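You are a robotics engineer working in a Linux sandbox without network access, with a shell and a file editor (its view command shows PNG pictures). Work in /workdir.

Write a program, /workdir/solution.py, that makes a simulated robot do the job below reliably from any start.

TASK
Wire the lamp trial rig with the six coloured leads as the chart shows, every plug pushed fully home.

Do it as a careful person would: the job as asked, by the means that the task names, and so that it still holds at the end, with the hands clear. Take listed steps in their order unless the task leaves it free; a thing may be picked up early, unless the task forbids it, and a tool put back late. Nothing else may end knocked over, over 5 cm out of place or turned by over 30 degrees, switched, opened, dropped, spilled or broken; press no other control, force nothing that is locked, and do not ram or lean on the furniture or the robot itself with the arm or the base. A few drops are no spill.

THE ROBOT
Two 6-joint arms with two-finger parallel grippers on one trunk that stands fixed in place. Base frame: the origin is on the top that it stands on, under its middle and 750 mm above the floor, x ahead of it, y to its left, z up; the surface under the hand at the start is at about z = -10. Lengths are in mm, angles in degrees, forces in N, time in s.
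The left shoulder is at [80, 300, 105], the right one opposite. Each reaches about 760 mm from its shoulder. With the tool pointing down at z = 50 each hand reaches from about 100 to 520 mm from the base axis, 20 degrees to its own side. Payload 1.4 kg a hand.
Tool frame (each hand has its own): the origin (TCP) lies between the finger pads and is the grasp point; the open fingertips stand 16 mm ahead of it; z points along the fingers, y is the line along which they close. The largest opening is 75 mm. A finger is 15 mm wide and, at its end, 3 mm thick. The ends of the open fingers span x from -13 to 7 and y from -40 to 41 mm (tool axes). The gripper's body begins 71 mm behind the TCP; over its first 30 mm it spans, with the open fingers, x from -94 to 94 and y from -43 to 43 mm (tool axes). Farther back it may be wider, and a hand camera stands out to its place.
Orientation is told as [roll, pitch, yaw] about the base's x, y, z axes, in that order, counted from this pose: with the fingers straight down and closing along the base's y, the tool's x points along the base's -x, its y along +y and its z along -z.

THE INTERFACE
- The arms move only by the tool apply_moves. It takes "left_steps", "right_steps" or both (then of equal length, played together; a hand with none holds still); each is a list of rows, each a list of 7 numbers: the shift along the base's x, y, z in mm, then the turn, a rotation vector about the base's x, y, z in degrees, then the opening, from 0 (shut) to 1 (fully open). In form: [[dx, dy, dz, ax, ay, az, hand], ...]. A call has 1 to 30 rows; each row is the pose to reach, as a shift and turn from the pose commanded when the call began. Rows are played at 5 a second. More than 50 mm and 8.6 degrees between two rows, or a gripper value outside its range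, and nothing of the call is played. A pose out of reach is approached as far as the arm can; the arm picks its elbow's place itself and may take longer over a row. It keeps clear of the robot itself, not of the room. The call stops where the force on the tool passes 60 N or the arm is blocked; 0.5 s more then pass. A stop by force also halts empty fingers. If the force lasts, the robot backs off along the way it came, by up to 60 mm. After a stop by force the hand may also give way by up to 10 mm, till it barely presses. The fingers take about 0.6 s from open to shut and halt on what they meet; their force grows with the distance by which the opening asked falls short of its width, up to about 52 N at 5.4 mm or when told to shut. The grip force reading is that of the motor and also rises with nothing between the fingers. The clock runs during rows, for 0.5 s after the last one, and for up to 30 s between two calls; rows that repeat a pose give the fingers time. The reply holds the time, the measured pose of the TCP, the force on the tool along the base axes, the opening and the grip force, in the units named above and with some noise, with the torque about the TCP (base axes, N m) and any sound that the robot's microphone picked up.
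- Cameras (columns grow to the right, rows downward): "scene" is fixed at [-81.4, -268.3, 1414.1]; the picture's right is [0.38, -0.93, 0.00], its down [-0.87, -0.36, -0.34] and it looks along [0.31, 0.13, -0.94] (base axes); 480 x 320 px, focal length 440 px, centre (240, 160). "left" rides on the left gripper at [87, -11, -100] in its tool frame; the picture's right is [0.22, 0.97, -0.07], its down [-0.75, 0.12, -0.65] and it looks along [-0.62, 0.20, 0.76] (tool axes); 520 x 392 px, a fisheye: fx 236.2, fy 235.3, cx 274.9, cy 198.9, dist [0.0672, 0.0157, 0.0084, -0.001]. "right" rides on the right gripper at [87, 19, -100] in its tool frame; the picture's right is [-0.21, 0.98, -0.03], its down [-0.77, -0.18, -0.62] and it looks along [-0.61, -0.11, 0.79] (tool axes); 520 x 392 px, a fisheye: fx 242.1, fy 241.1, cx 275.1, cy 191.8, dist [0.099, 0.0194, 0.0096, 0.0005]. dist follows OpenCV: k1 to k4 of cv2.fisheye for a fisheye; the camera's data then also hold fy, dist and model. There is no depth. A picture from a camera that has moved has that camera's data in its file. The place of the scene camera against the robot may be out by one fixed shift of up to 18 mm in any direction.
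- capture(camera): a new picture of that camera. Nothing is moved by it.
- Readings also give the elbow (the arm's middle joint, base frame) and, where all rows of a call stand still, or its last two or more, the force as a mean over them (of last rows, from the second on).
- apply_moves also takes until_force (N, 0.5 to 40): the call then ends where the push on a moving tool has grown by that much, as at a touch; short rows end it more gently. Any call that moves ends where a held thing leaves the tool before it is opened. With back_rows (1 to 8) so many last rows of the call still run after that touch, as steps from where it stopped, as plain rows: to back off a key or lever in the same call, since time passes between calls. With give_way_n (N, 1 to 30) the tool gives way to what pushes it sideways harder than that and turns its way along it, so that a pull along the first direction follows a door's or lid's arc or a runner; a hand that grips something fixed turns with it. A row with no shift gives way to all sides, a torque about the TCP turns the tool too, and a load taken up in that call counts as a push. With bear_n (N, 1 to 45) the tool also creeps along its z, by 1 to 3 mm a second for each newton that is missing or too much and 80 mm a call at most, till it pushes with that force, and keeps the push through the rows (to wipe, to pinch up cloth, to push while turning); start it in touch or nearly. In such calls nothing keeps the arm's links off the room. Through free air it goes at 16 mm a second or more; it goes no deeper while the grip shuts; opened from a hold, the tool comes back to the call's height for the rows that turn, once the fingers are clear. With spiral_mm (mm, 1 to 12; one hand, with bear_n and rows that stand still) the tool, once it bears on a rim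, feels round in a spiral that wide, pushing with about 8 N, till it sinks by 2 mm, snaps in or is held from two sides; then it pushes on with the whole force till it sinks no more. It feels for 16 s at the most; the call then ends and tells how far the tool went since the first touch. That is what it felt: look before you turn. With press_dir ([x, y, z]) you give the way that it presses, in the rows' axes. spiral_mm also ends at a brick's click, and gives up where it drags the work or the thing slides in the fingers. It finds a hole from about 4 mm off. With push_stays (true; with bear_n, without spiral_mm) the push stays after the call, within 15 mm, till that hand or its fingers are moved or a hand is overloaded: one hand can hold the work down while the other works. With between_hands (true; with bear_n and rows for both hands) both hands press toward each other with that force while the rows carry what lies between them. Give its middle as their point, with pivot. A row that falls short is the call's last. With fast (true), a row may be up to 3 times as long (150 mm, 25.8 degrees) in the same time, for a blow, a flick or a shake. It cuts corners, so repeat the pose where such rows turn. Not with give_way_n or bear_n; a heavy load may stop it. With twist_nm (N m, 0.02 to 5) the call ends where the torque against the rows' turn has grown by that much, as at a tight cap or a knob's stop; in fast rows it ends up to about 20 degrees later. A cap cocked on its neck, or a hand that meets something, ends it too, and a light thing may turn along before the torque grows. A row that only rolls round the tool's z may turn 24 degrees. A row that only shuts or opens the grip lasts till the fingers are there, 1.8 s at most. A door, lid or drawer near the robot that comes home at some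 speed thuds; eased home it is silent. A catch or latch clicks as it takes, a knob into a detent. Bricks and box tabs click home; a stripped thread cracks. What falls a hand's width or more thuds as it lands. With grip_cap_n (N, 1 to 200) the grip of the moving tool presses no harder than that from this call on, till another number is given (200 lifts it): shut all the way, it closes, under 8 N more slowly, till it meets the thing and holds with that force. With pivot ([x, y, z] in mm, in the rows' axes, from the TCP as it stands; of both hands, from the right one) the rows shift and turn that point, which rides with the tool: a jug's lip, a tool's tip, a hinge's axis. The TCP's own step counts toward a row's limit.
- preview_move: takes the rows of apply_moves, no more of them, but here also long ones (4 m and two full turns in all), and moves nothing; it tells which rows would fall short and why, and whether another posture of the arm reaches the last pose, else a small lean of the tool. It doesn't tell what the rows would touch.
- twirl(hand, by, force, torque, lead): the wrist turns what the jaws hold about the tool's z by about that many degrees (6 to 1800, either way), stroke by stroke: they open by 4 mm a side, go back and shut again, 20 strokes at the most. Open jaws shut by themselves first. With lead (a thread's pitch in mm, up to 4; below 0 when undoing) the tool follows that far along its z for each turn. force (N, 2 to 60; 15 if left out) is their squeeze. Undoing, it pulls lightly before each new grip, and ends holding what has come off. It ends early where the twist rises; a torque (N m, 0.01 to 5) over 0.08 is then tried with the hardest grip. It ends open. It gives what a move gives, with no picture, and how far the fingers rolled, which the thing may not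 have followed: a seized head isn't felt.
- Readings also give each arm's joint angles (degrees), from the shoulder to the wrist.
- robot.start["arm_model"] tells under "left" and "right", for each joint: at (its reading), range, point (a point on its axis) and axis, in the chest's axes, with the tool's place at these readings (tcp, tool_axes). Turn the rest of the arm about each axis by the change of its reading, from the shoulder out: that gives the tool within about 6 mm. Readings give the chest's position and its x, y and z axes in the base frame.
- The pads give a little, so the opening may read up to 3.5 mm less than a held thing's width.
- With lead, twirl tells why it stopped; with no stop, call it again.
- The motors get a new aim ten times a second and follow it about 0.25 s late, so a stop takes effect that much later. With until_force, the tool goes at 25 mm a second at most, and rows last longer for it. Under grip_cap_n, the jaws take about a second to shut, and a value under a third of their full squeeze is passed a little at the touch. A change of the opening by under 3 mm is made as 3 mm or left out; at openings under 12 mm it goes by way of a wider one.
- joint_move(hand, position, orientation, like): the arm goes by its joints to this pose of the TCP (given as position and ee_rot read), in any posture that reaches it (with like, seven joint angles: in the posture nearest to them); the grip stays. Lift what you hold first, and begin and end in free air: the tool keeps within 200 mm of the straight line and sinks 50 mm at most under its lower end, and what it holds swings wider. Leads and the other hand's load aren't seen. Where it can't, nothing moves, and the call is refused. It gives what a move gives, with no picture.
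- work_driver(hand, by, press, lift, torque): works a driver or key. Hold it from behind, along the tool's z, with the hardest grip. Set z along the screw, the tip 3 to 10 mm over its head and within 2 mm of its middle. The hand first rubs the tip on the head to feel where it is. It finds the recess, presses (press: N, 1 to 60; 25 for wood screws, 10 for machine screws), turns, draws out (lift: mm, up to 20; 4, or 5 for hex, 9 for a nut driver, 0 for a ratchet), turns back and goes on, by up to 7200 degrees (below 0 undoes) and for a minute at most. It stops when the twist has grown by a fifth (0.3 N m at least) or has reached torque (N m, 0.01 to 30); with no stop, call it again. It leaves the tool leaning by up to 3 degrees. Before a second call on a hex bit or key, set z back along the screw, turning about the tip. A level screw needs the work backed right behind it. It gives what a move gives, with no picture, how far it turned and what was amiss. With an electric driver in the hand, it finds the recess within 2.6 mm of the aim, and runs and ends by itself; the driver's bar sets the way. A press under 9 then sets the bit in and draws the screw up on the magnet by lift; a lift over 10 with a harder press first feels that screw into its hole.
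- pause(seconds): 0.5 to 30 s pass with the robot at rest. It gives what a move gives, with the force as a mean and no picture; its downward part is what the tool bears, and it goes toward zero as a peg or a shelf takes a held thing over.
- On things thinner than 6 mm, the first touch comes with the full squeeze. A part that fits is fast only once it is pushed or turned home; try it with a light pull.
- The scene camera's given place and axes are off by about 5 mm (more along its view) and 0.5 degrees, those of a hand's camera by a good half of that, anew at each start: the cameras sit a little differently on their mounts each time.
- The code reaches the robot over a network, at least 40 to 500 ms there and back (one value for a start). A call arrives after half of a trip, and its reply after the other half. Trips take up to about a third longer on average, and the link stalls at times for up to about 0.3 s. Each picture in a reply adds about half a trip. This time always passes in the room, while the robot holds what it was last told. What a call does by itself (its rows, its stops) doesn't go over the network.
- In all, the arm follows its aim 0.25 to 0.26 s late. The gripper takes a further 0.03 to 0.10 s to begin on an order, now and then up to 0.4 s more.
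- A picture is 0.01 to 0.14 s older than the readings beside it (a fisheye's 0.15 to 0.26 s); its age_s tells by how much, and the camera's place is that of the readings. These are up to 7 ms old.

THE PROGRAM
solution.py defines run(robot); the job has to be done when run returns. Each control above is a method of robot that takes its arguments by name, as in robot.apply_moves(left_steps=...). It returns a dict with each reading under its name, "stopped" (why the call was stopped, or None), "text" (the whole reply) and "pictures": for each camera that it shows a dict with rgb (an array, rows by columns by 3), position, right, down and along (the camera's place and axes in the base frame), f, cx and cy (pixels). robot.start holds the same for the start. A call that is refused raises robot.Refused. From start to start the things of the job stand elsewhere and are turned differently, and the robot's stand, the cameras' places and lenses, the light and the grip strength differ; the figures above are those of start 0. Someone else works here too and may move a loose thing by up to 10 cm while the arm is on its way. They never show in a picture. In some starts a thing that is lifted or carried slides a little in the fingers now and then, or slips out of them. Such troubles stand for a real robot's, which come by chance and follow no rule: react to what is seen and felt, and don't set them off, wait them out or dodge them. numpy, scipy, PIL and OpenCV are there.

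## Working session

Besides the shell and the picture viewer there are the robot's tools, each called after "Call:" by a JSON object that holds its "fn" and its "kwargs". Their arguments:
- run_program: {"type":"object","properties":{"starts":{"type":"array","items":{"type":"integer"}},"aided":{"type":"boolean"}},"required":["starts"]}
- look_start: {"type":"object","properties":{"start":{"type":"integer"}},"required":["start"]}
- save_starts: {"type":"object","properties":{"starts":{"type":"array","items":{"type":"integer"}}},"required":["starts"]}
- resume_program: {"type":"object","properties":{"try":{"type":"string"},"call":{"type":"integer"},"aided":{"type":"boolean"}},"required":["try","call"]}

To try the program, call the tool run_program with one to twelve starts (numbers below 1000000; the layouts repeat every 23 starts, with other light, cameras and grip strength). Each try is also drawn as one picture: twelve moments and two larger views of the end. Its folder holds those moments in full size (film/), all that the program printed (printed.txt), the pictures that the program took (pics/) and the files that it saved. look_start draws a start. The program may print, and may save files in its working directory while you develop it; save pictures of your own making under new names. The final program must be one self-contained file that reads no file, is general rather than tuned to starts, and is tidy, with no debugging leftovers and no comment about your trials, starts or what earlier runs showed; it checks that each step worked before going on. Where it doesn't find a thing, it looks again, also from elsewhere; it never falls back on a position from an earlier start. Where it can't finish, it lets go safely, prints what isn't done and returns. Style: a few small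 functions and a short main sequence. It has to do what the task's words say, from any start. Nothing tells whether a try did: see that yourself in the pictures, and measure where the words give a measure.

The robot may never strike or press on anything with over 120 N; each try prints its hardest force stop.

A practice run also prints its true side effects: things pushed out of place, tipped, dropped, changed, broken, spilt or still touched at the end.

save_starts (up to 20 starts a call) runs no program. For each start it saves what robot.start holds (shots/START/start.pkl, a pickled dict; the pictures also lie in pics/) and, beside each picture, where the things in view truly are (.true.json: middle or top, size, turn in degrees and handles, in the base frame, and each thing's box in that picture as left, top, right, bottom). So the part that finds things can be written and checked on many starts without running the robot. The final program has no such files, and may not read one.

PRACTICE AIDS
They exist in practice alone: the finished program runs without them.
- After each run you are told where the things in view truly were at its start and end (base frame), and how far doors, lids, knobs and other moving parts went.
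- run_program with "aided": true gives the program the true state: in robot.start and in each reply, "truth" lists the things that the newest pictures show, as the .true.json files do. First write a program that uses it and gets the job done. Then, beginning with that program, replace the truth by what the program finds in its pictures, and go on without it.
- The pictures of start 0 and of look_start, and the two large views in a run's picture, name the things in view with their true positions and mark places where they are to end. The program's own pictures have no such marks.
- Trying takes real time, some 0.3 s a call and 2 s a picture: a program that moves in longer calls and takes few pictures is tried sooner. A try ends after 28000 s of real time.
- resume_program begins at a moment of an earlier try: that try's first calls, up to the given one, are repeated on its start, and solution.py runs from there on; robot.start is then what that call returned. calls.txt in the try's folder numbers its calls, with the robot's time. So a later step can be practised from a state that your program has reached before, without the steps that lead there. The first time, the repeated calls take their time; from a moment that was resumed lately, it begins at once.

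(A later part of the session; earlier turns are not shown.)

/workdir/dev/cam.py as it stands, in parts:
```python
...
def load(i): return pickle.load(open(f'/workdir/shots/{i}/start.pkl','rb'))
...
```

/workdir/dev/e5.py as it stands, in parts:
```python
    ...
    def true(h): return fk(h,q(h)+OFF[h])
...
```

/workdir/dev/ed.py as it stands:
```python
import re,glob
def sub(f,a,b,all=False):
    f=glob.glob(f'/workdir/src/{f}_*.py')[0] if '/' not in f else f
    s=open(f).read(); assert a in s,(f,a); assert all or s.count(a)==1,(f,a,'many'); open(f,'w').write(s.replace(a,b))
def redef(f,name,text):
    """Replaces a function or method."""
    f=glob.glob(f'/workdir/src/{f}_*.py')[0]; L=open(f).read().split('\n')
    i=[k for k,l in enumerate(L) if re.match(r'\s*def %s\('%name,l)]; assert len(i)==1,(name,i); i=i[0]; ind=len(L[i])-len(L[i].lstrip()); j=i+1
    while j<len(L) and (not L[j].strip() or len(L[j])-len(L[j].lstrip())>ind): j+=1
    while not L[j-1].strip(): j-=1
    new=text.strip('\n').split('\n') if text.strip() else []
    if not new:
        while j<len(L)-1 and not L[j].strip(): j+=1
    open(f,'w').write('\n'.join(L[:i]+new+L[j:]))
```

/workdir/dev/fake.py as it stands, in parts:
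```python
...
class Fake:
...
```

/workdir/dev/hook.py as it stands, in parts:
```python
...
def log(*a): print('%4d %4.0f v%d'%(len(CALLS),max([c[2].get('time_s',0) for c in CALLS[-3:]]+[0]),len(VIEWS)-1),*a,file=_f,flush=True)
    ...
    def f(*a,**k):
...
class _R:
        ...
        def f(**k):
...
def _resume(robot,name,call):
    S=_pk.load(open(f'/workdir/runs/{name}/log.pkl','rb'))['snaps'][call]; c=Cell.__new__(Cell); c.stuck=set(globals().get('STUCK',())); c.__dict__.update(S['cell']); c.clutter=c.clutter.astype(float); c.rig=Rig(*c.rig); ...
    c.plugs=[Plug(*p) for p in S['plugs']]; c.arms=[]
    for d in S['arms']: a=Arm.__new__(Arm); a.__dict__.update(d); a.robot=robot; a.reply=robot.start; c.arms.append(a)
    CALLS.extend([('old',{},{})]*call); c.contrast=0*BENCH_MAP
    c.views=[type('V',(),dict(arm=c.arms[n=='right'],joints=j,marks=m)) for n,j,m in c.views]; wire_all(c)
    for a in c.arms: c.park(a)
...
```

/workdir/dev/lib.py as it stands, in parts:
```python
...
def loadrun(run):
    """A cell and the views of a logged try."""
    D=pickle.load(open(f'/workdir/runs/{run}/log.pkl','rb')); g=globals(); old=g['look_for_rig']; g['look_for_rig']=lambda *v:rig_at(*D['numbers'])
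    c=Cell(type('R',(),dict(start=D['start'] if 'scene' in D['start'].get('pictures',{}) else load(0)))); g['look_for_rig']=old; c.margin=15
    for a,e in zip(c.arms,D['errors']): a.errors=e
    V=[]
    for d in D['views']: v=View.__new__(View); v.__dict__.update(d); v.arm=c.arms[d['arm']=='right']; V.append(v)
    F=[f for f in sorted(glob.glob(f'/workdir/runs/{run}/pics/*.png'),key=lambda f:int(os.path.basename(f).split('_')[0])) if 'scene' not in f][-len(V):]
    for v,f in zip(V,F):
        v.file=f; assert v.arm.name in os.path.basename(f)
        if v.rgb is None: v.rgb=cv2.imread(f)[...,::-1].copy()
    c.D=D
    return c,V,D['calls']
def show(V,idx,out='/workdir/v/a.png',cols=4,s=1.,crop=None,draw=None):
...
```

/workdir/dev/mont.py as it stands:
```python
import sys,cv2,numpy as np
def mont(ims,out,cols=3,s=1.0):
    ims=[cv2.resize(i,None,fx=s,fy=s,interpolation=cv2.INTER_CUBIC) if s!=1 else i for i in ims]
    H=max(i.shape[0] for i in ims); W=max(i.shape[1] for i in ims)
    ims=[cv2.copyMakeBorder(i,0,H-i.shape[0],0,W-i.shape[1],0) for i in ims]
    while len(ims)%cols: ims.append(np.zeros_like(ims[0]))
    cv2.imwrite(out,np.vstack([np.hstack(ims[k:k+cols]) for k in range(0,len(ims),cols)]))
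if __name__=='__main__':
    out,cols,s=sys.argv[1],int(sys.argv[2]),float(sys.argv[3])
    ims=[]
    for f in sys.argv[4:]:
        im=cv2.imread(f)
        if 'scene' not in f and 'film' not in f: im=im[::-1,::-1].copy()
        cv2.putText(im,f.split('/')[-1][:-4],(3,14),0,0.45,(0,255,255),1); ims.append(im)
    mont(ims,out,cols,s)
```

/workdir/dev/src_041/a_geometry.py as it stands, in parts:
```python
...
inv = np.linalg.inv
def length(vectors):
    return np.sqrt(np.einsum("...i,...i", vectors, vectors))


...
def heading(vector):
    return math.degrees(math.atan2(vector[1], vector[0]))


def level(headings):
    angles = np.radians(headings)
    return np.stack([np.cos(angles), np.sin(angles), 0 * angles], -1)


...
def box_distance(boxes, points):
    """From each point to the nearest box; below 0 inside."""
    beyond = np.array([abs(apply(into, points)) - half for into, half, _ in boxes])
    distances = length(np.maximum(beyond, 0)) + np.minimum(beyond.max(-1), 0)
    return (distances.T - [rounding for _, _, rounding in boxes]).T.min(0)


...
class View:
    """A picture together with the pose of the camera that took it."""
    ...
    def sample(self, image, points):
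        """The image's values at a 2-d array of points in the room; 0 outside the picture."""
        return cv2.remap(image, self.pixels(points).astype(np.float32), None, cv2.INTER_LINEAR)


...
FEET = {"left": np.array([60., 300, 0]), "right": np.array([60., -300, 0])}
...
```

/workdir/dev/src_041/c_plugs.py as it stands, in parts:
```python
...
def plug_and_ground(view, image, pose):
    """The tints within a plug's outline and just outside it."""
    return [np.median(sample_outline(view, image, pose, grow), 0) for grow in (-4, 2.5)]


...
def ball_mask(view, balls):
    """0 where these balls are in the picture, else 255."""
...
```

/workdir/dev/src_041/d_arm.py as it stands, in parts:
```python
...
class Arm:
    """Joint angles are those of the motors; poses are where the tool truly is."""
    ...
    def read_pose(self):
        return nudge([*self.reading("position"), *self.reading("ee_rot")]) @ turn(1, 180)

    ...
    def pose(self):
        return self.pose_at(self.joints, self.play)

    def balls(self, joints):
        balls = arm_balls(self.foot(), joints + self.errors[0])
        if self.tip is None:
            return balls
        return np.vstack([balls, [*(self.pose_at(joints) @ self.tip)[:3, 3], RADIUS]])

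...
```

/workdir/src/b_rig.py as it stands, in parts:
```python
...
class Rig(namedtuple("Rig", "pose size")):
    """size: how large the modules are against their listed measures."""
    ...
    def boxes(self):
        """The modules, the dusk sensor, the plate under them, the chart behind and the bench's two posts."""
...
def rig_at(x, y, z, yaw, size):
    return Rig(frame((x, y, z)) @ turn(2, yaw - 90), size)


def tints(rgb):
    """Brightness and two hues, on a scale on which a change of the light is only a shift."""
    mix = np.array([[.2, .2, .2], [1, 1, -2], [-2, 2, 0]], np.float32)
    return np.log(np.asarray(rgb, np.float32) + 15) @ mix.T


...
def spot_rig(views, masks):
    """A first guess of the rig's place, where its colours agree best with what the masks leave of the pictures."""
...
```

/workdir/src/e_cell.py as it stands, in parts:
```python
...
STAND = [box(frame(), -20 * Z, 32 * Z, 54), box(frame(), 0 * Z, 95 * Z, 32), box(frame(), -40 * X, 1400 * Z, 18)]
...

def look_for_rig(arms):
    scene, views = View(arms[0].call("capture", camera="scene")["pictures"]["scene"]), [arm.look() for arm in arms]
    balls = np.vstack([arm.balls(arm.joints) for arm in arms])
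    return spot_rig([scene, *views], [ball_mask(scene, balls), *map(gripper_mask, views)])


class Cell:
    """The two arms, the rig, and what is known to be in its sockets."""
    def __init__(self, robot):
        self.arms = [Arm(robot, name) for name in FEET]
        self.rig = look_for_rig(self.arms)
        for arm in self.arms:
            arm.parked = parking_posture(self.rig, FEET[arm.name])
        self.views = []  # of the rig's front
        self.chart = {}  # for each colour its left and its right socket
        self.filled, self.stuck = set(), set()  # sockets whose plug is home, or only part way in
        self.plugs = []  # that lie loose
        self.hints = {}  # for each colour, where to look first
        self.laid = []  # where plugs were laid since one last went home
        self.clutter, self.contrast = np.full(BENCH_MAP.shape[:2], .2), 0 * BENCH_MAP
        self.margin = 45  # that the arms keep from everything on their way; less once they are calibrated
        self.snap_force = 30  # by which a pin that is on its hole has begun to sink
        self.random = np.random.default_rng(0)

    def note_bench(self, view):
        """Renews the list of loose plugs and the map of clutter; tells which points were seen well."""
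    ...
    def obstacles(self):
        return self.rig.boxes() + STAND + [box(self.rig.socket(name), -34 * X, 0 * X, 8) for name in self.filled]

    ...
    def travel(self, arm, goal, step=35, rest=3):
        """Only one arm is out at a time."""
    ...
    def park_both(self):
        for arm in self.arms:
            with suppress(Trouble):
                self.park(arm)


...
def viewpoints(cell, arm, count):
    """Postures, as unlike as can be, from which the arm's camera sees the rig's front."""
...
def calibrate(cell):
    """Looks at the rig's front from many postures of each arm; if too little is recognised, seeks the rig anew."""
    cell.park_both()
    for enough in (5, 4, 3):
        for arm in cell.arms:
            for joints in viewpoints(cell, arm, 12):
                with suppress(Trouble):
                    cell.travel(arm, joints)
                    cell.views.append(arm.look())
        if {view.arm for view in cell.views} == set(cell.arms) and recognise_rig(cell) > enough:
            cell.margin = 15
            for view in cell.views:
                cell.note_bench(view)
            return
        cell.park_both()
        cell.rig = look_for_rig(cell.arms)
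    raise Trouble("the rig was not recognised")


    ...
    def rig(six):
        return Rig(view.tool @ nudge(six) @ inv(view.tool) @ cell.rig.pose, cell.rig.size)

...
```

```bash
cd /workdir && nproc; cat > dev/t_guess.py <<'E'
exec(open('dev/lib.py').read())
from multiprocessing import Pool
def guess(S):
    arms=[Arm(type('R',(),dict(start=S)),n) for n in FEET]
    sc=View(S['pictures']['scene']); vs=[View(S['pictures'][n]) for n in FEET]
    for v,a in zip(vs,arms): v.tool=a.read_pose(); v.opening=75
    return spot_rig([sc,*vs],[ball_mask(sc,np.vstack([a.balls(a.joints) for a in arms])),*map(gripper_mask,vs)])
def one(f):
    try: D=pickle.load(open(f,'rb'))
    except Exception: return
    if not D['snaps'] or D['calls'][0][0]=='old': return
    g=guess(D['start']); d=inv(rig_at(*D['numbers']).pose)@g.pose
    return int(f[5:-8].split('t')[-1])%23,f[5:-8],np.r_[d[:3,3],heading(d[:3,0])],g.pose
if __name__=='__main__':
    with Pool(4) as p: R=[r for r in p.map(one,sorted(glob.glob('runs/03[78]*/log.pkl')+glob.glob('runs/04*/log.pkl'))) if r]
    pickle.dump(R,open('/tmp/guess.pkl','wb'))
    E=np.array([r[2] for r in R]); print(E.mean(0),E.std(0),E.min(0),E.max(0))
    for r in sorted(R,key=lambda r:-length(r[2][:2]))[:10]: print(r[:3])
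E
python3 dev/t_guess.py; grep -n -A12 "^def box" src/a_geometry.py; sed -n 1,40p dev/fake.py
```

```text
2
[ 5.94  2.02 -6.29 -1.14] [ 9.76 13.9   3.76  2.79] [-12.4  -25.67 -12.76  -8.44] [30.14 23.86  2.47  2.66]
(1, '038_start2324', array([ 27.06, -21.1 ,  -7.29,  -6.03]))
(20, '043_start6092', array([ 30.14,  12.45, -10.2 ,  -2.66]))
(20, '043_start6069', array([ 27.34,  13.75, -11.23,  -0.77]))
(1, '043_start6050', array([ 16.09, -25.67,  -8.38,  -7.47]))
(1, '041_start5015', array([ 15.88, -24.64,  -6.39,  -5.19]))
(1, '041_start5061', array([  8.84, -25.27,  -5.62,  -8.44]))
(12, '037_start2312', array([10.57, 23.86, -7.54, -0.67]))
(1, '041_start5038', array([ 13.3 , -21.11,  -6.68,  -6.54]))
(1, '038_start2301', array([  2.94, -23.28,  -8.65,  -8.36]))
(18, '040_start5009', array([-10.52,  20.77,  -3.22,   2.5 ]))
76:def box(pose, low, high, rounding=0):
77-    """A box, grown to all sides by rounding."""
78-    return inv(pose @ frame(np.add(low, high) / 2)), np.subtract(high, low) / 2, rounding
79-
80-
81:def box_distance(boxes, points):
82-    """From each point to the nearest box; below 0 inside."""
83-    beyond = np.array([abs(apply(into, points)) - half for into, half, _ in boxes])
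84-    distances = length(np.maximum(beyond, 0)) + np.minimum(beyond.max(-1), 0)
85-    return (distances.T - [rounding for _, _, rounding in boxes]).T.min(0)
86-
87-
88-def ball_gap(these, those):
89-    return (cdist(these[:, :3], those[:, :3]) - these[:, 3:] - those[:, 3]).min()
90-
91-
92-class View:
93-    """A picture together with the pose of the camera that took it."""
"""Kinematic stand-in for the robot, for offline checks of the planner."""
from lib import *
class Fake:
    Refused=type('Refused',(Exception,),{})
    def __init__(s,i):
        s.start=load(i); s.rows=0; s.calls=0; s.w={h:75 for h in FEET}
        s.T={h:nudge([*s.start[h+'_position'],*s.start[h+'_ee_rot']])@turn(1,180) for h in FEET}
        s.M={h:inv(s.T[h])@View(s.start['pictures'][h]).pose for h in FEET}
    def reply(s):
        r={'stopped':None,'text':''}; s.calls+=1
        for h,T in s.T.items(): r.update({h+'_position':T[:3,3].copy(),h+'_ee_rot':Rotation.from_matrix((T@turn(1,180))[:3,:3]).as_euler('xyz',degrees=True),h+'_width':s.w[h]})
        return r
    def apply_moves(s,**k):
        for h in FEET:
            if h+'_steps' in k:
                R=np.array(k[h+'_steps']); d=np.diff(np.vstack([np.zeros(7),R]),axis=0); s.rows+=len(R)
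                if length(d[:,:3]).max()>50 or length(d[:,3:6]).max()>8.6: print('TOO FAR',length(d[:,:3]).max(),length(d[:,3:6]).max())
                s.T[h]=frame(s.T[h][:3,3]+R[-1,:3],Rotation.from_rotvec(R[-1,3:6],degrees=True).as_matrix()@s.T[h][:3,:3]); s.w[h]=max(R[-1,6]*75,12.3)
        return s.reply()
    def joint_move(s,hand,position,orientation): s.T[hand]=nudge([*position,*orientation])@turn(1,180); return s.reply()
    def capture(s,camera):
        P=s.T[camera]@s.M[camera]; return {'pictures':{camera:dict(s.start['pictures'][camera],position=P[:3,3],right=P[:3,0],down=P[:3,1],along=P[:3,2])}}
def rigs():
    f='/workdir/dev/rigs.pkl'
    if not os.path.exists(f): pickle.dump([spot_rig([View(p) for p in load(i)['pictures'].values()]) for i in range(23)],open(f,'wb'))
    return pickle.load(open(f,'rb'))
```

```bash
cd /workdir && cat > /tmp/e.py <<'E'
import sys; sys.path.insert(0,'dev')
from ed import *
if 'self.doubt' not in open('src/e_cell.py').read():
    sub('e','''        self.margin = 45  # that the arms keep from everything on their way; less once they are calibrated
''','''        self.margin = 45  # that the arms keep from everything on their way; less once they are calibrated
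        self.doubt = 20  # by which the rig counts as larger till it is measured
''')
    sub('e','''        return self.rig.boxes() + STAND + [box''','''        rig = [(into, half, rounding + self.doubt) for into, half, rounding in self.rig.boxes()]
        return rig + STAND + [box''')
    sub('e','            cell.margin = 15\n','            cell.margin, cell.doubt = 15, 0\n')
    sub('dev/lib.py','c.margin=15','c.margin=15; c.doubt=0')
    sub('dev/hook.py',"c=Cell.__new__(Cell);","c=Cell.__new__(Cell); c.doubt=0;")
E
python3 /tmp/e.py; cat > dev/t_calsim.py <<'E'
exec(open('dev/lib.py').read())
from multiprocessing import Pool
src=open('dev/fake.py').read().replace('from lib import *','').replace('load(i); s.rows','i; s.rows'); exec(src)
def one(job):
    (lay,run,_,pose),doubt=job
    D=pickle.load(open(f'runs/{run}/log.pkl','rb')); g=globals(); g['look_for_rig']=lambda *v:Rig(pose,1)
    c=Cell(Fake(D['start'])); c.doubt=doubt; true=rig_at(*D['numbers']); gaps=[]; n=[]; spread=[]; t=time.time()
    T=[Arm(Fake(D['start']),h) for h in FEET]
    for a,e in zip(T,D['errors']): a.errors=e
    def follow(s,path,rest=3):
        for j in path: b=T[s.name=='right'].balls(j)[3:]; gaps.append((box_distance(true.boxes(),b[:,:3])-b[:,3]).min())
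        s.joints=s.aim=np.array(path[-1]); s.aim_is_known=True
    Arm.follow=follow; Arm.may_follow=lambda *a:True
    c.park_both(); parked=[abs(a.joints-a.parked).max()<5 for a in c.arms]; g0=min(gaps); gaps.clear()
    for a in c.arms:
        J=[]
        for j in viewpoints(c,a,12):
            with suppress(Trouble): c.travel(a,j); J.append(j)
        n.append(len(J)); spread.append(np.std(J,0).round().astype(int).tolist() if J else None)
    return lay,run,doubt,all(parked),round(g0),round(min(gaps)),n,*spread,round(time.time()-t)
R=pickle.load(open('/tmp/guess.pkl','rb'))
R=[r for r in R if r[1][-4:] in sys.argv[2:] or len(sys.argv)<3]
with Pool(2) as p:
    for o in p.imap(one,[(r,d) for r in R for d in eval(sys.argv[1])]): print(*o,flush=True)
E
timeout 560 python3 dev/t_calsim.py '[0,12,20]' 6069 6092 5034 2324 6050 5061 2312 6022
```

```text
12 037_start2312 0 True 60 47 [12, 12] [32, 28, 32, 19, 22, 65] [36, 18, 23, 13, 19, 59] 1
12 037_start2312 12 True 60 47 [12, 12] [32, 28, 32, 19, 22, 65] [36, 18, 23, 13, 19, 59] 1
12 037_start2312 20 True 60 51 [12, 12] [35, 27, 32, 19, 23, 67] [33, 21, 29, 17, 16, 63] 1
1 038_start2324 0 True 33 46 [12, 12] [12, 27, 32, 18, 15, 47] [62, 25, 24, 13, 17, 72] 3
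1 038_start2324 12 True 33 38 [12, 12] [15, 28, 33, 18, 15, 47] [62, 21, 21, 11, 20, 71] 3
1 038_start2324 20 True 33 50 [12, 12] [13, 29, 35, 19, 16, 43] [61, 22, 22, 9, 14, 70] 4
20 041_start5034 0 True 71 4 [12, 12] [9, 25, 26, 12, 13, 33] [36, 23, 27, 17, 16, 64] 2
20 041_start5034 12 True 71 4 [12, 12] [9, 25, 26, 12, 13, 33] [37, 21, 23, 18, 16, 61] 3
20 041_start5034 20 True 71 21 [12, 12] [6, 23, 25, 15, 11, 33] [36, 20, 27, 17, 17, 58] 3
1 041_start5061 0 True 36 20 [12, 11] [18, 27, 28, 19, 18, 52] [60, 20, 22, 17, 20, 61] 5
1 041_start5061 12 True 36 36 [12, 11] [18, 27, 28, 19, 18, 52] [60, 20, 21, 17, 19, 62] 5
1 041_start5061 20 True 36 36 [12, 12] [18, 27, 28, 19, 18, 52] [63, 23, 24, 17, 20, 74] 4
19 043_start6022 0 True 60 66 [12, 12] [22, 29, 32, 20, 18, 55] [46, 23, 27, 14, 22, 70] 2
19 043_start6022 12 True 60 66 [12, 12] [22, 29, 32, 20, 18, 55] [46, 23, 27, 14, 22, 70] 2
19 043_start6022 20 True 60 66 [12, 12] [22, 29, 32, 20, 18, 55] [46, 23, 27, 14, 22, 70] 2
1 043_start6050 0 True 33 26 [12, 11] [14, 25, 27, 16, 15, 49] [63, 19, 19, 16, 16, 58] 4
1 043_start6050 12 True 33 40 [12, 12] [12, 27, 31, 17, 15, 46] [61, 25, 24, 13, 11, 68] 4
1 043_start6050 20 True 33 44 [12, 12] [14, 28, 29, 18, 15, 46] [65, 24, 26, 10, 22, 74] 3
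20 043_start6069 0 True 70 0 [12, 12] [9, 24, 27, 14, 11, 34] [36, 19, 25, 15, 15, 63] 3
20 043_start6069 12 True 70 15 [12, 12] [9, 20, 24, 14, 12, 37] [37, 23, 24, 17, 15, 57] 3
20 043_start6069 20 True 70 32 [12, 12] [8, 17, 21, 12, 13, 32] [34, 26, 29, 15, 19, 65] 2
20 043_start6092 0 True 71 1 [12, 12] [9, 21, 24, 12, 12, 33] [31, 22, 29, 19, 21, 58] 3
20 043_start6092 12 True 71 16 [12, 12] [9, 21, 24, 12, 12, 33] [32, 20, 25, 18, 20, 66] 3
20 043_start6092 20 True 71 24 [12, 12] [8, 17, 23, 12, 10, 35] [35, 22, 29, 17, 13, 57] 3
```

```bash
cd /workdir && python3 - <<'E'
import sys; sys.path.insert(0,'dev')
from ed import *
if 'cell.travel(arm, joints, step=25)' not in open('src/e_cell.py').read():
    sub('e','''                    cell.travel(arm, joints)
                    cell.views''','''                    cell.travel(arm, joints, step=25)
                    cell.views''')
E
for r in 6022 6000; do echo == $r; python3 dev/sm.py 043_start$r | sed 's/read_chart {.*}//' | grep -v "no red plug" | cut -c1-150 | grep "red\|!" | head -24; done; echo; python3 dev/sm.py 043_start6073 | sed 's/read_chart {.*}//' | cut -c1-170 | head -52
```

```text
== 6022
598 v89 yel (311,-286|68) 0.99 r(t36) DRIVER 2 h90:.79 w11.6tt !plug doesn't follow hand lay
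691 v103 red (306,-238|90) 0.94 r(t36) DRIVER 1 !red plug is not where it was seen
702 v104 red.x20 (332,-573|-74) 0.98 r(t36) DRIVER 1 h123:.95 w11.6tttppp|ttttpp IN
1140 v191 red.x17~.x7 move(356,-344|-122) 0.61 r(t0) (248,-404|-93) !red plug is not where it was seen
1269 v213 red.x24 move(354,-321|82) 0.66 r(t0) (290,-198|81) !red plug is not where it was seen check_sockets
1417 v239 red.x25 (358,-309|73) 0.61 r(t36) COOL IN !red plug is not where it was seen
1923 v346 red.x25 move(354,-322|-103) 0.62 r(t0) (280,-409|-86) !red plug is not where it was seen
2153 v389 red.x27 move(352,-337|-99) 0.68 r(t0) (279,-359|-83) !red plug is not where it was seen
2283 v413 red.x26 drag(334,-266|75) r(t0) (355,-198|75) !lead was not gripped
2446 v437 red.x12^ <OOR>.x12 move(357,-337|-119) 0.63 r(t0) (277,-392|-58) !red plug is not where it was seen check_sockets
2948 v541 red.x17~.x7 drag(352,-274|90) r(t0) (352,-195|90) lay
3188 v583 red.x28 move(319,-290|169) 0.60 r(t-0)F (281,-378|-88) !red plug is not where it was seen
3319 v608 red.x24 drag(368,-288|15) r(t20) (352,-213|15) lay
3446 v628 red.x23 drag(374,-292|15) r(t20) (328,-221|15) !lead was not gripped
== 6000
559 v72 whi.x35 !no white plug can be found and reached
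753 v114 red (476,-526|-76) 0.99 r(t36,l-20) COOL IN !red plug is not where it was seen
766 v115 red.x4 (473,-523|-77) 0.98 r(t36,l-20) COOL IN !red plug is not where it was seen
796 v120 red.x4 (476,-526|-78) 0.98 r(t40,l-20) COOL IN !red plug is not where it was seen
827 v125 red.x4~ move(198,-258|155) 0.97 r(t20)F (308,-233|62) h130:.99 w12.3 lay
877 v130 red.. (298,-230|79) 0.98 r(t36) DRIVER 1 h133:.96 w12.0tttppp IN
915 v136 red.. (469,-513|-65) 0.97 r(t36,l-20) COOL IN !red plug is not where it was seen
930 v139 red.x33 drag(424,-418|120) r(t-0)F (380,-361|120) lay
1029 v159 red... (384,-503|-65) 0.99 r(t36,l-20) COOL IN !red plug is not where it was seen
1049 v163 red... (383,-502|-65) 1.00 r(t36,l-20) COOL IN !red plug is not where it was seen
1068 v167 red... (384,-502|-66) 0.99 r(t40,l-20) COOL IN !red plug is not where it was seen
1088 v171 red... move(384,-503|-65) 1.00 r(t0) (439,-489|-64) h175:.00 w12.3 lay
1126 v175 red. (438,-490|-54) 1.00 r(t36,l-20) COOL IN !red plug is not where it was seen
1137 v177 red... (436,-490|-54) 0.99 r(t36,l-20) COOL IN !red plug is not where it was seen
1156 v181 red... (436,-490|-54) 0.99 r(t40,l-20) COOL IN !red plug is not where it was seen
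1489 v223 red. (436,-489|-53) 0.99 r(t36,l-20) COOL IN !red plug is not where it was seen
1500 v225 red... (436,-491|-54) 0.99 r(t36,l-20) COOL IN !red plug is not where it was seen
1519 v229 red... (436,-490|-54) 0.99 r(t40,l-20) COOL IN !red plug is not where it was seen
1540 v233 red... move(436,-491|-55) 0.99 r(t20) (469,-444|-20) h237:.00 w12.1 lay
1579 v237 red. (469,-446|-25) 0.99 r(t36,l-20) COOL IN h239:.95 w12.0tttppp IN check_sockets end [] real 2502

 plain [1.3 1.6 1.6] [ 2 0 13] 
92 v25 bro (233,125|88) 1.00 r(t40) SUPPLY OUT h26:.93 w12.1ttpppp IN
124 v29 bro. (223,-105|-91) 0.91 l(t36) SURGE IN h31:.97 w12.4tttttpppp IN
162 v34 yel~~~ move(201,-341|135) 0.98 r(t20)F (244,-167|88) h35:.97 w12.4 lay
209 v35 yel.x10~~~ (232,-172|91) 0.90 r(t40,l-40) DRIVER 2 h40:.94 w12.4^x8 <OOR>!right arm stopped: out of reach lay
279 v41 yel..~~~ move(230,-167|67) 0.98 l(t-20)F (241,-114|80) h44:.94 w12.4 lay
361 v44 yel..~~~ (237,-106|84) 0.93 r(t40,l-40)R12 DRIVER 2^ h47:.94 w12.4^x5t held(1.5,-1.7,-5)ttpppp IN
438 v50 yel. move(218,-426|-38) 0.89 r(t0) (259,-367|-69) h52:.92 w12.1 lay
466 v52 yel... !no yellow plug can be found and reached
475 v53 yel... !no yellow plug can be found and reached
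483 v54 yel... !no yellow plug can be found and reached
491 v55 yel... move(253,-372|-39) 0.97 r(t20) (246,-269|-49) h57:.99 w12.4 lay
517 v57 yel. move(199,-303|-81) 0.99 r(t0) (250,-353|-75) h59:.99 w12.1 lay
551 v59 yel. move(241,-351|-47) 0.97 r(t20) (267,-408|40) h61:.99 w12.1 lay
580 v61 yel.~~~ move(270,-413|-14) 0.97 r(t20) (265,-400|-71) h63:.99 w12.4 lay
622 v63 yel... drag(196,-358|135) r(t20)F (225,-192|135) lay
643 v64 yel.x9 (277,-258|-30) 0.79 r(t36) WARM IN h68:.80 !yellow plug was not gripped lay
682 v68 whi~~~.. drag(278,-126|75) r(t35) (231,-261|75) !lead was not gripped
776 v70 whi.x26~~~.. drag(192,-236|60) l(t-35)F (54,-136|60) lay
959 v88 whi.x14~~~ (264,-221|-29) 0.80 r(t40,l40)R12 DRIVER 3 h96:.77 !white plug was not gripped lay
1038 v96 whi.x18~~~ move(152,-243|-42) 0.95 r(t-20) (250,-131|85) h112:.99 <OOR>!right arm stopped: out of reach
1178 v112 whi.~~~ (289,-226|-22) 0.80 r(t40,l40)R12 DRIVER 3 h114:.80 w12.4t held(1.5,1.2,3)tpppppppp| !plug in DRIVER 3 is not home
1266 v117 whi~~~ press_home r(t40,l-20)R12 DRIVER 3ttppp IN press_home
1291 v118 whi.x14~~~ drag(196,-280|120) r(t-0)F (259,-425|120) lay
1368 v126 whi.x16 drag(174,-256|60) l(t-35)F (177,-100|60) lay
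1432 v135 whi.x12~~~ move(138,-146|-180) 0.88 r(t20)F (254,-127|-2) h143:.92 w12.4 lay
1508 v143 whi.~~ move(249,-175|-77) 0.93 r(t0) (245,-82|71) h145:.96 w12.1 lay
1550 v145 whi.~ move(244,-139|36) 0.91 r(t20) (250,-392|-77) h147:.94 w12.4 lay
1577 v147 whi. move(260,-390|-133) 0.89 r(t0) (255,-510|-91) h149:.83 w12.1 lay
1607 v149 whi.x4~ move(238,-394|-159) 0.87 r(t-0)F (221,-496|-109) h153:.83 w12.4 lay
1645 v153 whi.. move(254,-398|-139) 0.84 r(t0) (129,-521|-133) h156:.85 w12.4 lay
1681 v156 pur (100,173|101) 0.99 r(t36) DUSK OUT h157:.94 w12.4tttpppp IN
1716 v160 pur...~ drag(182,-160|15) r(t20) (254,-88|15) lay
1759 v163 pur..~~ move(130,-109|-148) 0.99 l(t20) (233,-146|-8) h165:.99 w12.1 lay
1809 v165 pur. move(189,-164|-78) 0.99 l(t20) (237,-138|-7) h167:.00 w12.4 lay
1847 v167 pur. move(189,-155|-77) 0.99 l(t20) (242,-39|11) h169:.00 w12.4 lay
1885 v169 pur. move(188,-49|-109) 0.99 l(t20) (240,2|16) h171:.00 w12.4 lay
1921 v171 pur. move(232,-24|-54) 0.99 l(t20) (258,-163|-28) h173:.00 w12.1 lay
1955 v173 pur. (234,-123|-3) 0.99 r(t36) DRIVER DIM h175:.95 w12.4tttttpppp IN
1990 v178 bla.. (74,116|123) 0.90 r(t36) SURGE OUT h180:.89 w12.4ttttpppp|tttttppp IN
2039 v184 bla.x22~~ drag(120,-86|75) l(t-0)F (150,0|75) lay
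2142 v200 bla.. move(61,-95|-124) 0.89 l(t20) (212,-73|-2) h203:.89 w12.4 lay
2184 v203 bla. move(180,-117|-52) 0.91 l(t20) (228,-72|9) h205:.94 w12.1 lay
2221 v205 bla...~ drag(146,-76|120) l(t-0)F (153,26|120) lay
2259 v208 bla... move(153,-57|-69) 0.88 l(t0) (202,114|29) h212:.91 w12.1 lay
2305 v212 bla.x23 !no black plug can be found and reached
2376 v228 bla.x18 drag(184,-496|120) r(t-0)F (202,-413|120) !lead was not gripped
2444 v240 bla..^^ <OOR>!right arm stopped: out of reach
2456 v242 bla.x18 drag(198,-516|120) r(t-0)F (189,-442|120) !lead was not gripped
2534 v254 bla.x21 !no black plug can be found and reached
2600 v267 red (104,-616|-52) 0.99 r(t36) COOL IN h268:.94 w12.4tttpppp IN
2631 v271 red... drag(126,-458|150) r(t20)F (165,-536|150) lay
```

```bash
cd /workdir && cat > /tmp/a.py <<'E'
exec(open('dev/lib.py').read())
W=[]
for r,idx in (('043_start6000',(115,160,176,178)),('043_start6022',(104,123,125,128,192,240,414,629)),('043_start6073',(68,96,114,143))):
    c,V,C=loadrun(r)
    for i in idx:
        c.plugs=[]; c.note_bench(V[i]); W.append(V[i]); print(len(W)-1,r[-4:],i,V[i].why[-1:],[(p.colour,*p.pose[:2,3].round().tolist(),round(heading(p.pose[:3,0])),round(float(p.score),2)) for p in c.plugs])
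show(W,range(len(W)),cols=4,s=.9)
E
python3 /tmp/a.py
```

```text
0 6000 115 ['hover'] [('brown', 473.0, -524.0, -75, 0.97)]
1 6000 160 ['look_at'] []
2 6000 176 ['look_at'] [('red', 438.0, -490.0, -54, 1.0)]
3 6000 178 ['look_at'] [('brown', 437.0, -490.0, -54, 0.93)]
4 6022 104 ['hover'] [('yellow', 407.0, -172.0, -164, 0.58)]
5 6022 123 ['hover'] [('red', 332.0, -573.0, -73, 0.95)]
6 6022 125 ['plug_in'] [('red', 388.0, -297.0, -115, 0.66)]
7 6022 128 ['look_at'] []
8 6022 192 ['look_at'] []
9 6022 240 ['look_at'] []
10 6022 414 ['look_at'] [('red', 360.0, -306.0, -103, 0.62)]
11 6022 629 ['look_at'] [('red', 354.0, -167.0, 73, 0.63)]
12 6073 68 ['hover'] [('yellow', 278.0, -258.0, -33, 0.8)]
13 6073 96 ['hover'] [('white', 260.0, -218.0, -31, 0.77), ('yellow', 299.0, -251.0, 10, 0.73)]
14 6073 114 ['hover'] [('white', 289.0, -226.0, -23, 0.8), ('yellow', 304.0, -248.0, -2, 0.77), ('yellow', 246.0, -196.0, 134, 0.6)]
15 6073 143 ['hover'] [('white', 138.0, -145.0, -180, 0.92), ('black', 109.0, -165.0, 85, 0.69)]
```

View /workdir/v/a.png

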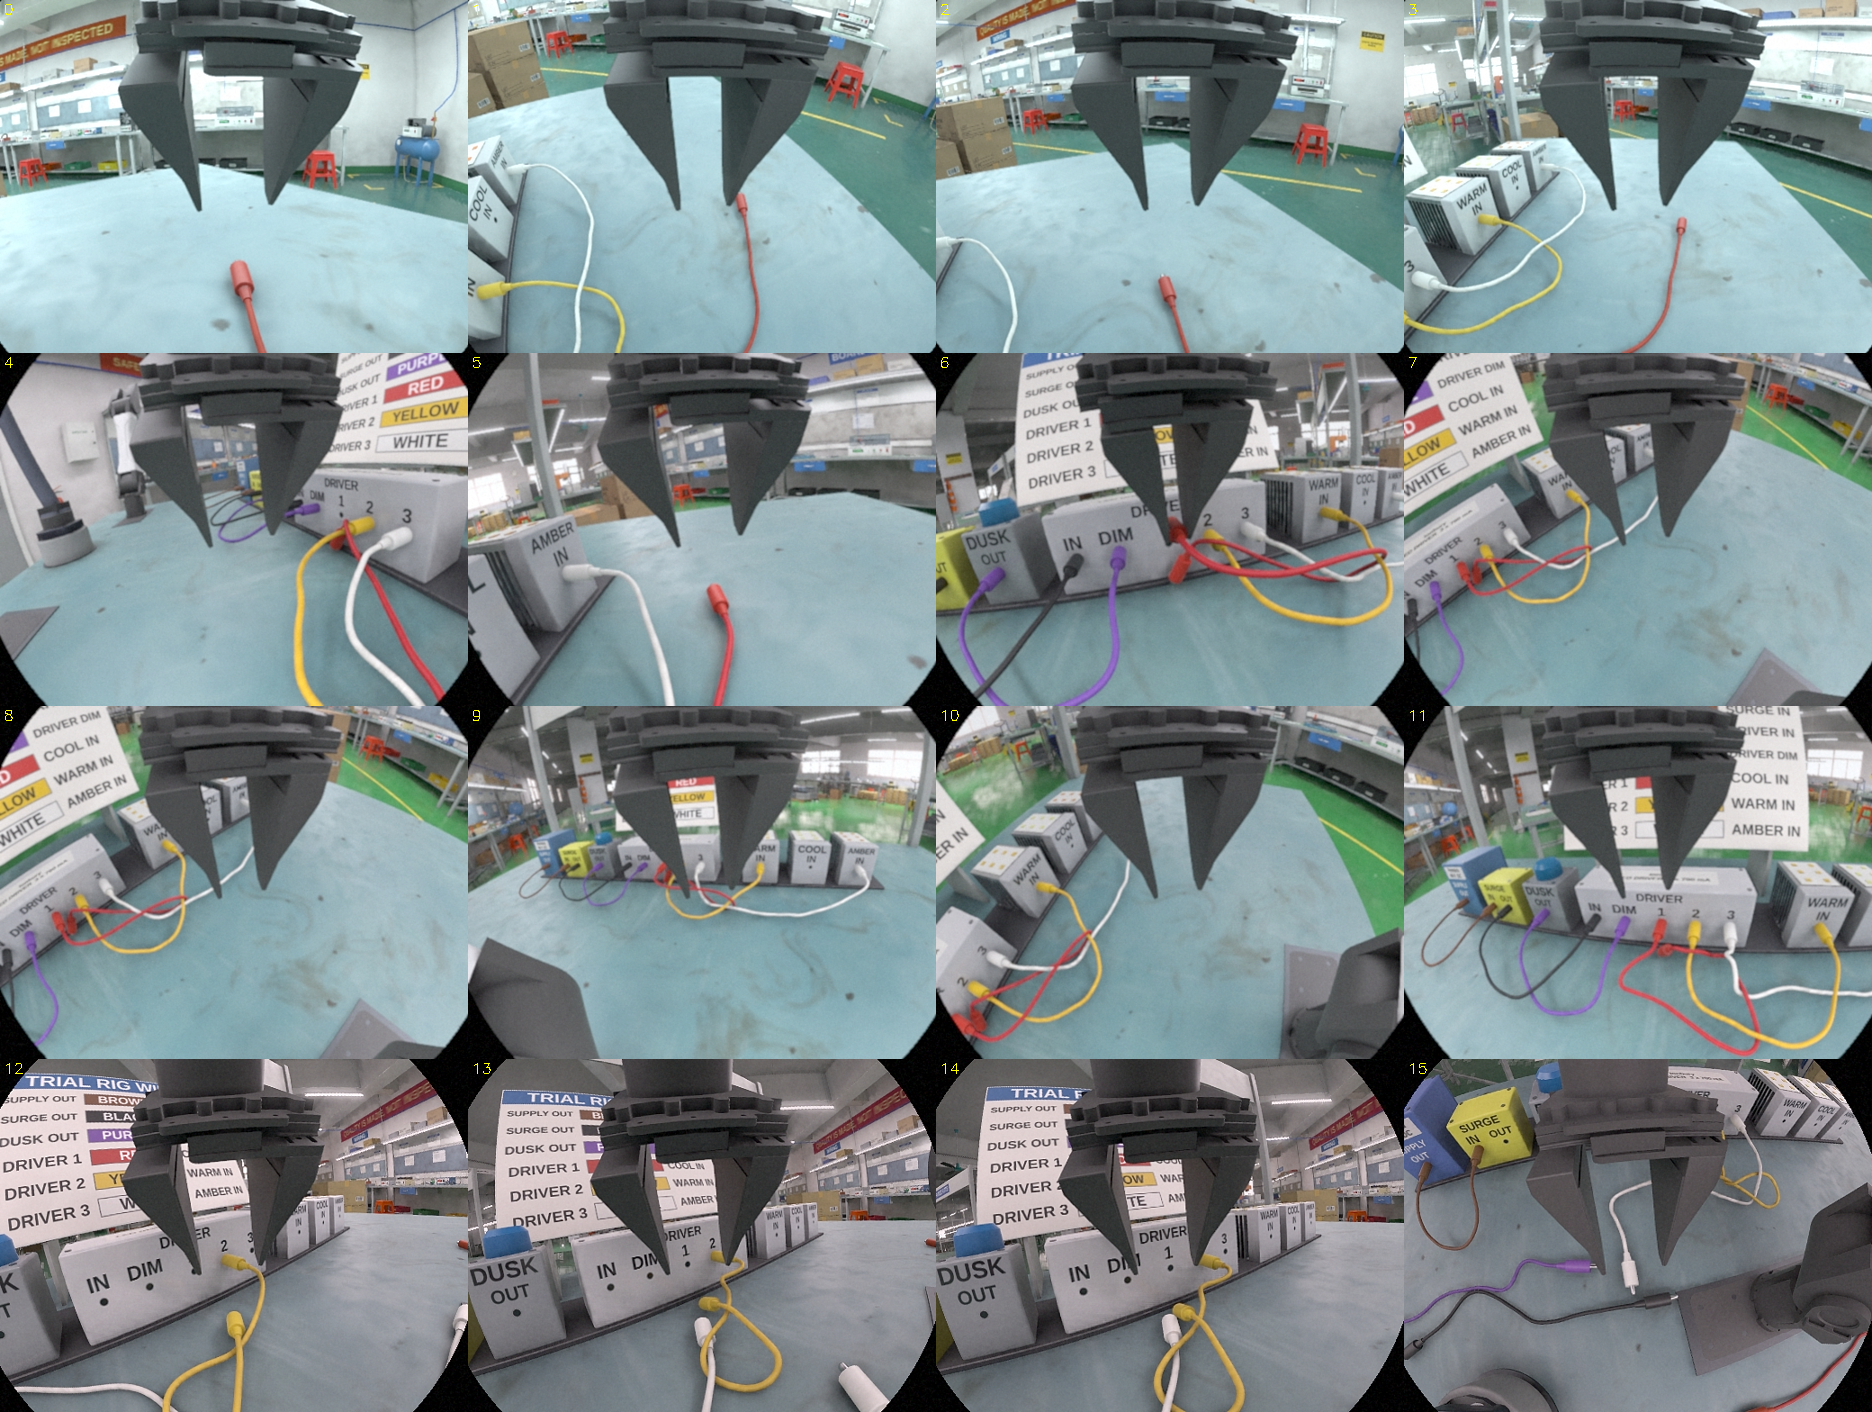

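```bash
cd /workdir && cat > dev/t_rb.py <<'E'
exec(open('dev/lib.py').read())
R=[]
for f in sorted(glob.glob('runs/03[789]*/log.pkl')+glob.glob('runs/04[013]*/log.pkl')):
    D=pickle.load(open(f,'rb')); run=f[5:-8]
    F=[p for p in sorted(glob.glob(f'runs/{run}/pics/*.png'),key=lambda f:int(os.path.basename(f).split('_')[0])) if 'scene' not in p][-len(D['views']):]
    def view(i):
        v=View.__new__(View); v.__dict__.update(D['views'][i]); v.rgb=cv2.imread(F[i])[...,::-1].copy(); return v
    for n,c0,c1,a,r in D['events']:
        if n=='hover' and r[2]>.85:
            i=[k for k,d in enumerate(D['views']) if c0<d['call']<=c1][-1]; v=view(i); im=tints(v.rgb)
            own=plug_and_ground(v,im,r[1])[0]; b=np.median(v.sample(im,r[1][:3,3]+30*level(range(0,360,10))),0); R.append((r[0],run,i,own,b))
pickle.dump(R,open('/tmp/rb.pkl','wb'))
c,V,C=loadrun('043_start6000')
for i in (115,177,178):
    c.plugs=[]; c.note_bench(V[i]); p=c.plugs[0]; v=V[i]; im=tints(v.rgb); print(plug_and_ground(v,im,p.pose)[0],np.median(v.sample(im,p.pose[:3,3]+30*level(range(0,360,10))),0))
for n in ('red','brown'):
    O=np.array([r[3] for r in R if r[0]==n]); B=np.array([r[4] for r in R if r[0]==n]); print(n,len(O),'own',O.min(0),O.max(0),'contrast',(O-B).min(0),(O-B).max(0))
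    for k in (0,.5,.67,1): print('  ',k,np.percentile(O@(0,-k,-1),[0,2,98,100]),np.percentile((O-B)@(0,-k,-1),[0,2,98,100]))
E
python3 dev/t_rb.py; grep -B9 "doesn't follow" runs/043_start60{22,23,46,92}/dev.txt | cut -d/ -f2- | sed 's/043_start//;s/.dev.txt.//' | cut -c1-110
```

```text
6022 596 1025 v89 EXTRA {'heard': 'snap'} None
6022 596 1025 v89 push_in True
6022 598 1028 v89 == step [yellow 0]
6022 608    0 v89 plan plug_in yellow(311,-286,7|68) 0.99 right(t36,l0) DRIVER 2
6022 612 1047 v90 hover  yellow(311,-287,7|70) 0.79
6022 616 1056 v90 take 11.6 [-19.4   0.   26. ]
6022 620 1061 v92     F 0 tip [-26.7  -1.7  23.2]
6022 621 1065 v92     F 1.5 tip [-20.9  -3.3 -11.7]
6022 622 1068 v92     F 1.5 tip [-18.8  -2.2  -7.6]
6022 622 1068 v92 TROUBLE the plug doesn't follow the hand
--
6023 541  772 v73 look_at [[ 556.3 -353.3    8.5]] 
6023 545  776 v74 look_at [[ 422.6 -401.4    8.9]] 
6023 548    0 v74 plan plug_in white(491,-323,8|58) 0.82 right(t36,l0) DRIVER 3
6023 552  786 v75 hover  white(490,-326,8|62) 0.93
6023 556  795 v75 take 11.7 [-22.9   0.   24.9]
6023 560  798 v77     F 0 tip [-24.5 -20.3  25. ]
6023 561  802 v77     F 1.5 tip [-12.8 -15.7  -0.9]
6023 562  805 v77     F 1.5 tip [-10.5  -8.3   1.1]
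6023 563  808 v77     F 1.5 tip [-9.2 -7.5  0.9]
6023 563  808 v77 TROUBLE the plug doesn't follow the hand
--
6046 877 1104 v120 look_at [[  -2.9 -262.6    6.3]] 
6046 877 1104 v120 look_at [[ 540.8 -850.7    6.3]] 
6046 877 1104 v120 look_at [[ 849.2 -592.8    6.3]] 
6046 877 1104 v120 look_at [[ -58.9 -319.7    6.3]] 
6046 880    0 v120 plan plug_in white(480,-321,6|69) 0.77 right(t36,l0) DRIVER 3
6046 886 1118 v121 hover  white(480,-321,6|70) 0.83
6046 890 1125 v121 take 12.3 [-18.3   0.   24.5]
6046 894 1127 v123     F 0 tip [-32.2 -29.9  22.2]
6046 895 1130 v123     F 1.5 tip [-14.7 -26.4   1.7]
6046 895 1130 v123 TROUBLE the plug doesn't follow the hand
--
6092 493  700 v65 look_at [[133.1 -24.5   9.7]] 
6092 497  708 v66 look_at [[ 28.5 -58.5   9.7]] 
6092 503    0 v66 plan plug_in brown(219,3,10|18) 0.96 right(t36,l0) SURGE IN
6092 507  723 v67 hover  brown(219,3,10|19) 0.94
6092 511  731 v67 take 12.1 [-22.4   0.   23.6]
6092 515  734 v69     F 0 tip [-27.2 -10.4  24.8]
6092 516  738 v69     F 1.5 tip [-15.8  -8.7  -6.2]
6092 517  741 v69     F 1.5 tip [-13.1  -5.2  -3.6]
6092 518  744 v69     F 1.5 tip [-10.9  -3.   -2.4]
6092 518  744 v69 TROUBLE the plug doesn't follow the handTraceback (most recent call last):
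  File "/workdir/dev/t_rb.py", line 11, in <module>
    own=plug_and_ground(v,im,r[1])[0]; b=np.median(v.sample(im,r[1][:3,3]+30*level(range(0,360,10))),0); R.append((r[0],run,i,own,b))
                                                   ~~~~~~~~^^^^^^^^^^^^^^^^^^^^^^^^^^^^^^^^^^^^^^^^^
  File "/workdir/src/a_geometry.py", line 115, in sample
    return cv2.remap(image, self.pixels(points).astype(np.float32), None, cv2.INTER_LINEAR)
           ~~~~~~~~~^^^^^^^^^^^^^^^^^^^^^^^^^^^^^^^^^^^^^^^^^^^^^^^^^^^^^^^^^^^^^^^^^^^^^^^
cv2.error: OpenCV(4.12.0) /io/opencv/modules/imgproc/src/imgwarp.cpp:1821: error: (-215:Assertion failed) ((map1.type() == CV_32FC2 || map1.type() == CV_16SC2) && map2.empty()) || (map1.type() == CV_32FC1 && map2.type() == CV_32FC1) in function 'remap'
```

```bash
cd /workdir && sed -i 's/30\*level(range(0,360,10))),0)/30*level(range(0,360,10))[None])[0],0)/g' dev/t_rb.py && python3 dev/t_rb.py; python3 dev/sm.py 043_start6046 | grep "yel\|whi" | cut -c1-200;  python3 dev/sm.py 043_start6023 | grep "yel\|whi" | cut -c1-200
```

```text
[ 3.    0.6  -1.09] [ 3.21 -0.31  0.44]
[ 2.9  0.6 -1.1] [ 3.14 -0.3   0.42]
[ 2.99  0.64 -1.14] [ 3.18 -0.3   0.41]
red 172 own [ 0.   -0.57 -2.7 ] [3.13 1.78 0.73] contrast [-0.4  -0.05 -3.18] [0.04 2.04 0.06]
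   0 [-0.73 -0.66  2.43  2.7 ] [-0.06 -0.04  2.9   3.18]
   0.5 [-0.67 -0.61  1.87  2.  ] [-0.04 -0.03  2.31  2.45]
   0.67 [-0.68 -0.58  1.68  1.81] [-0.04 -0.03  2.12  2.32]
   1 [-0.68 -0.55  1.35  1.46] [-0.04 -0.02  1.78  2.06]
brown 149 own [ 0.  -0.4 -0.9] [3.05 1.09 0.78] contrast [-0.38 -0.04 -1.49] [0.14 1.31 0.05]
   0 [-0.78 -0.67  0.8   0.9 ] [-0.05 -0.03  1.38  1.49]
   0.5 [-0.71 -0.56  0.43  0.48] [-0.03 -0.02  0.9   0.96]
   0.67 [-0.68 -0.53  0.34  0.39] [-0.03 -0.02  0.72  0.82]
   1 [-0.63 -0.5   0.17  0.22] [-0.22 -0.12  0.42  0.55]
 plain [1.5 1.5 1.7] [8 6 7] read_chart {'brown': ['SUPPLY OUT', 'SURGE IN'], 'black': ['SURGE OUT', 'DRIVER IN'], 'purple': ['DUSK OUT', 'DRIVER DIM'], 'red': ['DRIVER 1', 'COOL IN'], 'yellow': ['DRI
462 v68 yel move(440,-247|145) 0.99 r(t-0)F (327,-176|87) h69:.95 w12.1 lay
493 v69 yel... (312,-172|110) 0.99 r(t36) DRIVER 2 h72:.94 w11.8ttpppp IN
531 v75 yel. (534,-379|-13) 0.97 r(t36) WARM IN h77:.93 w11.8tttttpp|ttttttpp|tttttppp|t held(0.5,10.2,13) !plug slipped in fingers lay
585 v83 yel. move(543,-388|-23) 0.98 r(t20) (542,-329|11) h85:.99 w12.0 lay
610 v85 yel. (550,-352|-5) 0.96 r(t36) WARM IN h87:.93 w11.8tttpp|tttttppp|t held(0.2,3.0,6)tttppppppp| !plug in WARM IN is not home
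659 v92 yel press_home r(t36) WARM INtttpppppppp| !plug in WARM IN is not home
678 v93 yel press_home r(t40) WARM INtttpppppppp| !plug in WARM IN is not home
697 v94 yel press_home r(t40) WARM INtttpppp IN press_home
713 v95 whi move(522,-603|-101) 0.88 r(t35)F (435,-625|-96) h96:.87 w12.5 lay
736 v96 whi.. (442,-623|-101) 0.95 r(t40,l-40) AMBER IN h99:.86 w12.0ttpppp IN
772 v102 whi. move(387,-228|116) 0.91 r(t20) (537,-344|15) h104:.98 w12.0 lay
804 v104 whi. (509,-325|56) 0.83 r(t36) DRIVER 3 !white plug is not where it was seen
815 v106 whi.x31 (480,-321|69) 0.77 r(t36) DRIVER 3 h121:.83 w12.3t !plug doesn't follow hand lay
900 v123 whi... (484,-310|71) 0.96 r(t36) DRIVER 3 h127:.94 w12.1tttttpppp IN
 plain [1.1 1.2 1.3] [12 14 13] read_chart {'brown': ['SUPPLY OUT', 'SURGE IN'], 'black': ['SURGE OUT', 'DRIVER IN'], 'purple': ['DUSK OUT', 'DRIVER DIM'], 'red': ['DRIVER 1', 'COOL IN'], 'yellow': ['
291 v45 yel.x5 move(441,-249|149) 0.99 r(t-0)F (408,-194|78) h51:.95 w12.1 lay
343 v51 yel. (403,-188|93) 0.97 r(t36) DRIVER 2 h53:.96 w11.7tttpppp IN
378 v56 yel. (547,-420|-41) 0.96 r(t36) WARM IN h58:.96 w12.1ttpppp IN
407 v61 whi move(387,-268|144) 0.90 r(t-0)F (362,-198|83) h62:.91 w12.1 lay
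437 v62 whi.. (603,-506|-42) 0.95 r(t40,l-40) AMBER IN h65:.89 w11.7ttttpppp IN
473 v68 whi. move(376,-245|128) 0.92 r(t0) (385,-237|83) h70:.95 w12.5 lay
505 v70 whi. move(386,-243|120) 0.92 r(t20) (556,-353|-34) h72:.98 w12.1 lay
537 v72 whi.. (491,-323|58) 0.82 r(t36) DRIVER 3 h75:.93 w11.7ttt !plug doesn't follow hand lay
568 v77 whi... drag(454,-388|75) r(t0) (438,-461|75) lay
601 v80 whi.. (443,-394|75) 0.92 r(t36) DRIVER 3 h83:.94 w12.1tttttppppp|tt held(0.0,11.9,23) !plug slipped in fingers lay
645 v87 whi. move(434,-387|79) 0.92 r(t20) (492,-416|23) h89:.96 w12.1 lay
677 v89 whi. (444,-393|73) 0.94 r(t36) DRIVER 3 h91:.97 w12.1ttttpppp IN
```

```bash
cd /workdir && cat > /tmp/a.py <<'E'
exec(open('dev/lib.py').read())
R=[r for r in pickle.load(open('/tmp/rb.pkl','rb')) if length(r[3]-r[4])>.7]
for n in ('red','brown'):
    O=np.array([r[3] for r in R if r[0]==n]); B=np.array([r[4] for r in R if r[0]==n]); print(n,len(O),'own',O.min(0),O.max(0),'contrast',(O-B).min(0),(O-B).max(0))
    for k in (0,.25,.5,.67,1): print('  ',k,np.percentile(O@(0,-k,-1),[0,5,50,95,100]),np.percentile((O-B)@(0,-k,-1),[0,5,50,95,100]), round(1.09-k*.6,2))
E
python3 /tmp/a.py
```

```text
red 111 own [ 2.56  0.44 -2.7 ] [ 2.95  1.78 -1.22] contrast [-0.4   0.57 -3.18] [-0.02  2.04 -1.6 ]
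   0 [1.22 1.36 1.84 2.4  2.7 ] [1.6  1.69 2.17 2.86 3.18] 1.09
   0.25 [1.03 1.15 1.58 2.07 2.32] [1.36 1.45 1.88 2.55 2.74] 0.94
   0.5 [0.79 0.94 1.34 1.84 2.  ] [1.05 1.18 1.62 2.25 2.45] 0.79
   0.67 [0.59 0.76 1.17 1.66 1.81] [0.83 0.97 1.38 2.07 2.32] 0.69
   1 [0.2  0.32 0.85 1.3  1.46] [0.26 0.52 0.98 1.75 2.06] 0.49
brown 120 own [ 2.51  0.37 -0.9 ] [ 2.87  1.09 -0.3 ] contrast [-0.38  0.54 -1.49] [ 0.    1.31 -0.69]
   0 [0.3  0.43 0.59 0.75 0.9 ] [0.69 0.78 0.95 1.28 1.49] 1.09
   0.25 [0.17 0.24 0.43 0.59 0.64] [0.48 0.61 0.75 1.01 1.2 ] 0.94
   0.5 [0.   0.06 0.26 0.4  0.48] [0.26 0.4  0.54 0.73 0.96] 0.79
   0.67 [-0.16 -0.06  0.14  0.3   0.39] [0.11 0.25 0.41 0.6  0.82] 0.69
   1 [-0.5  -0.38 -0.08  0.12  0.22] [-0.22 -0.06  0.14  0.38  0.55] 0.49
```

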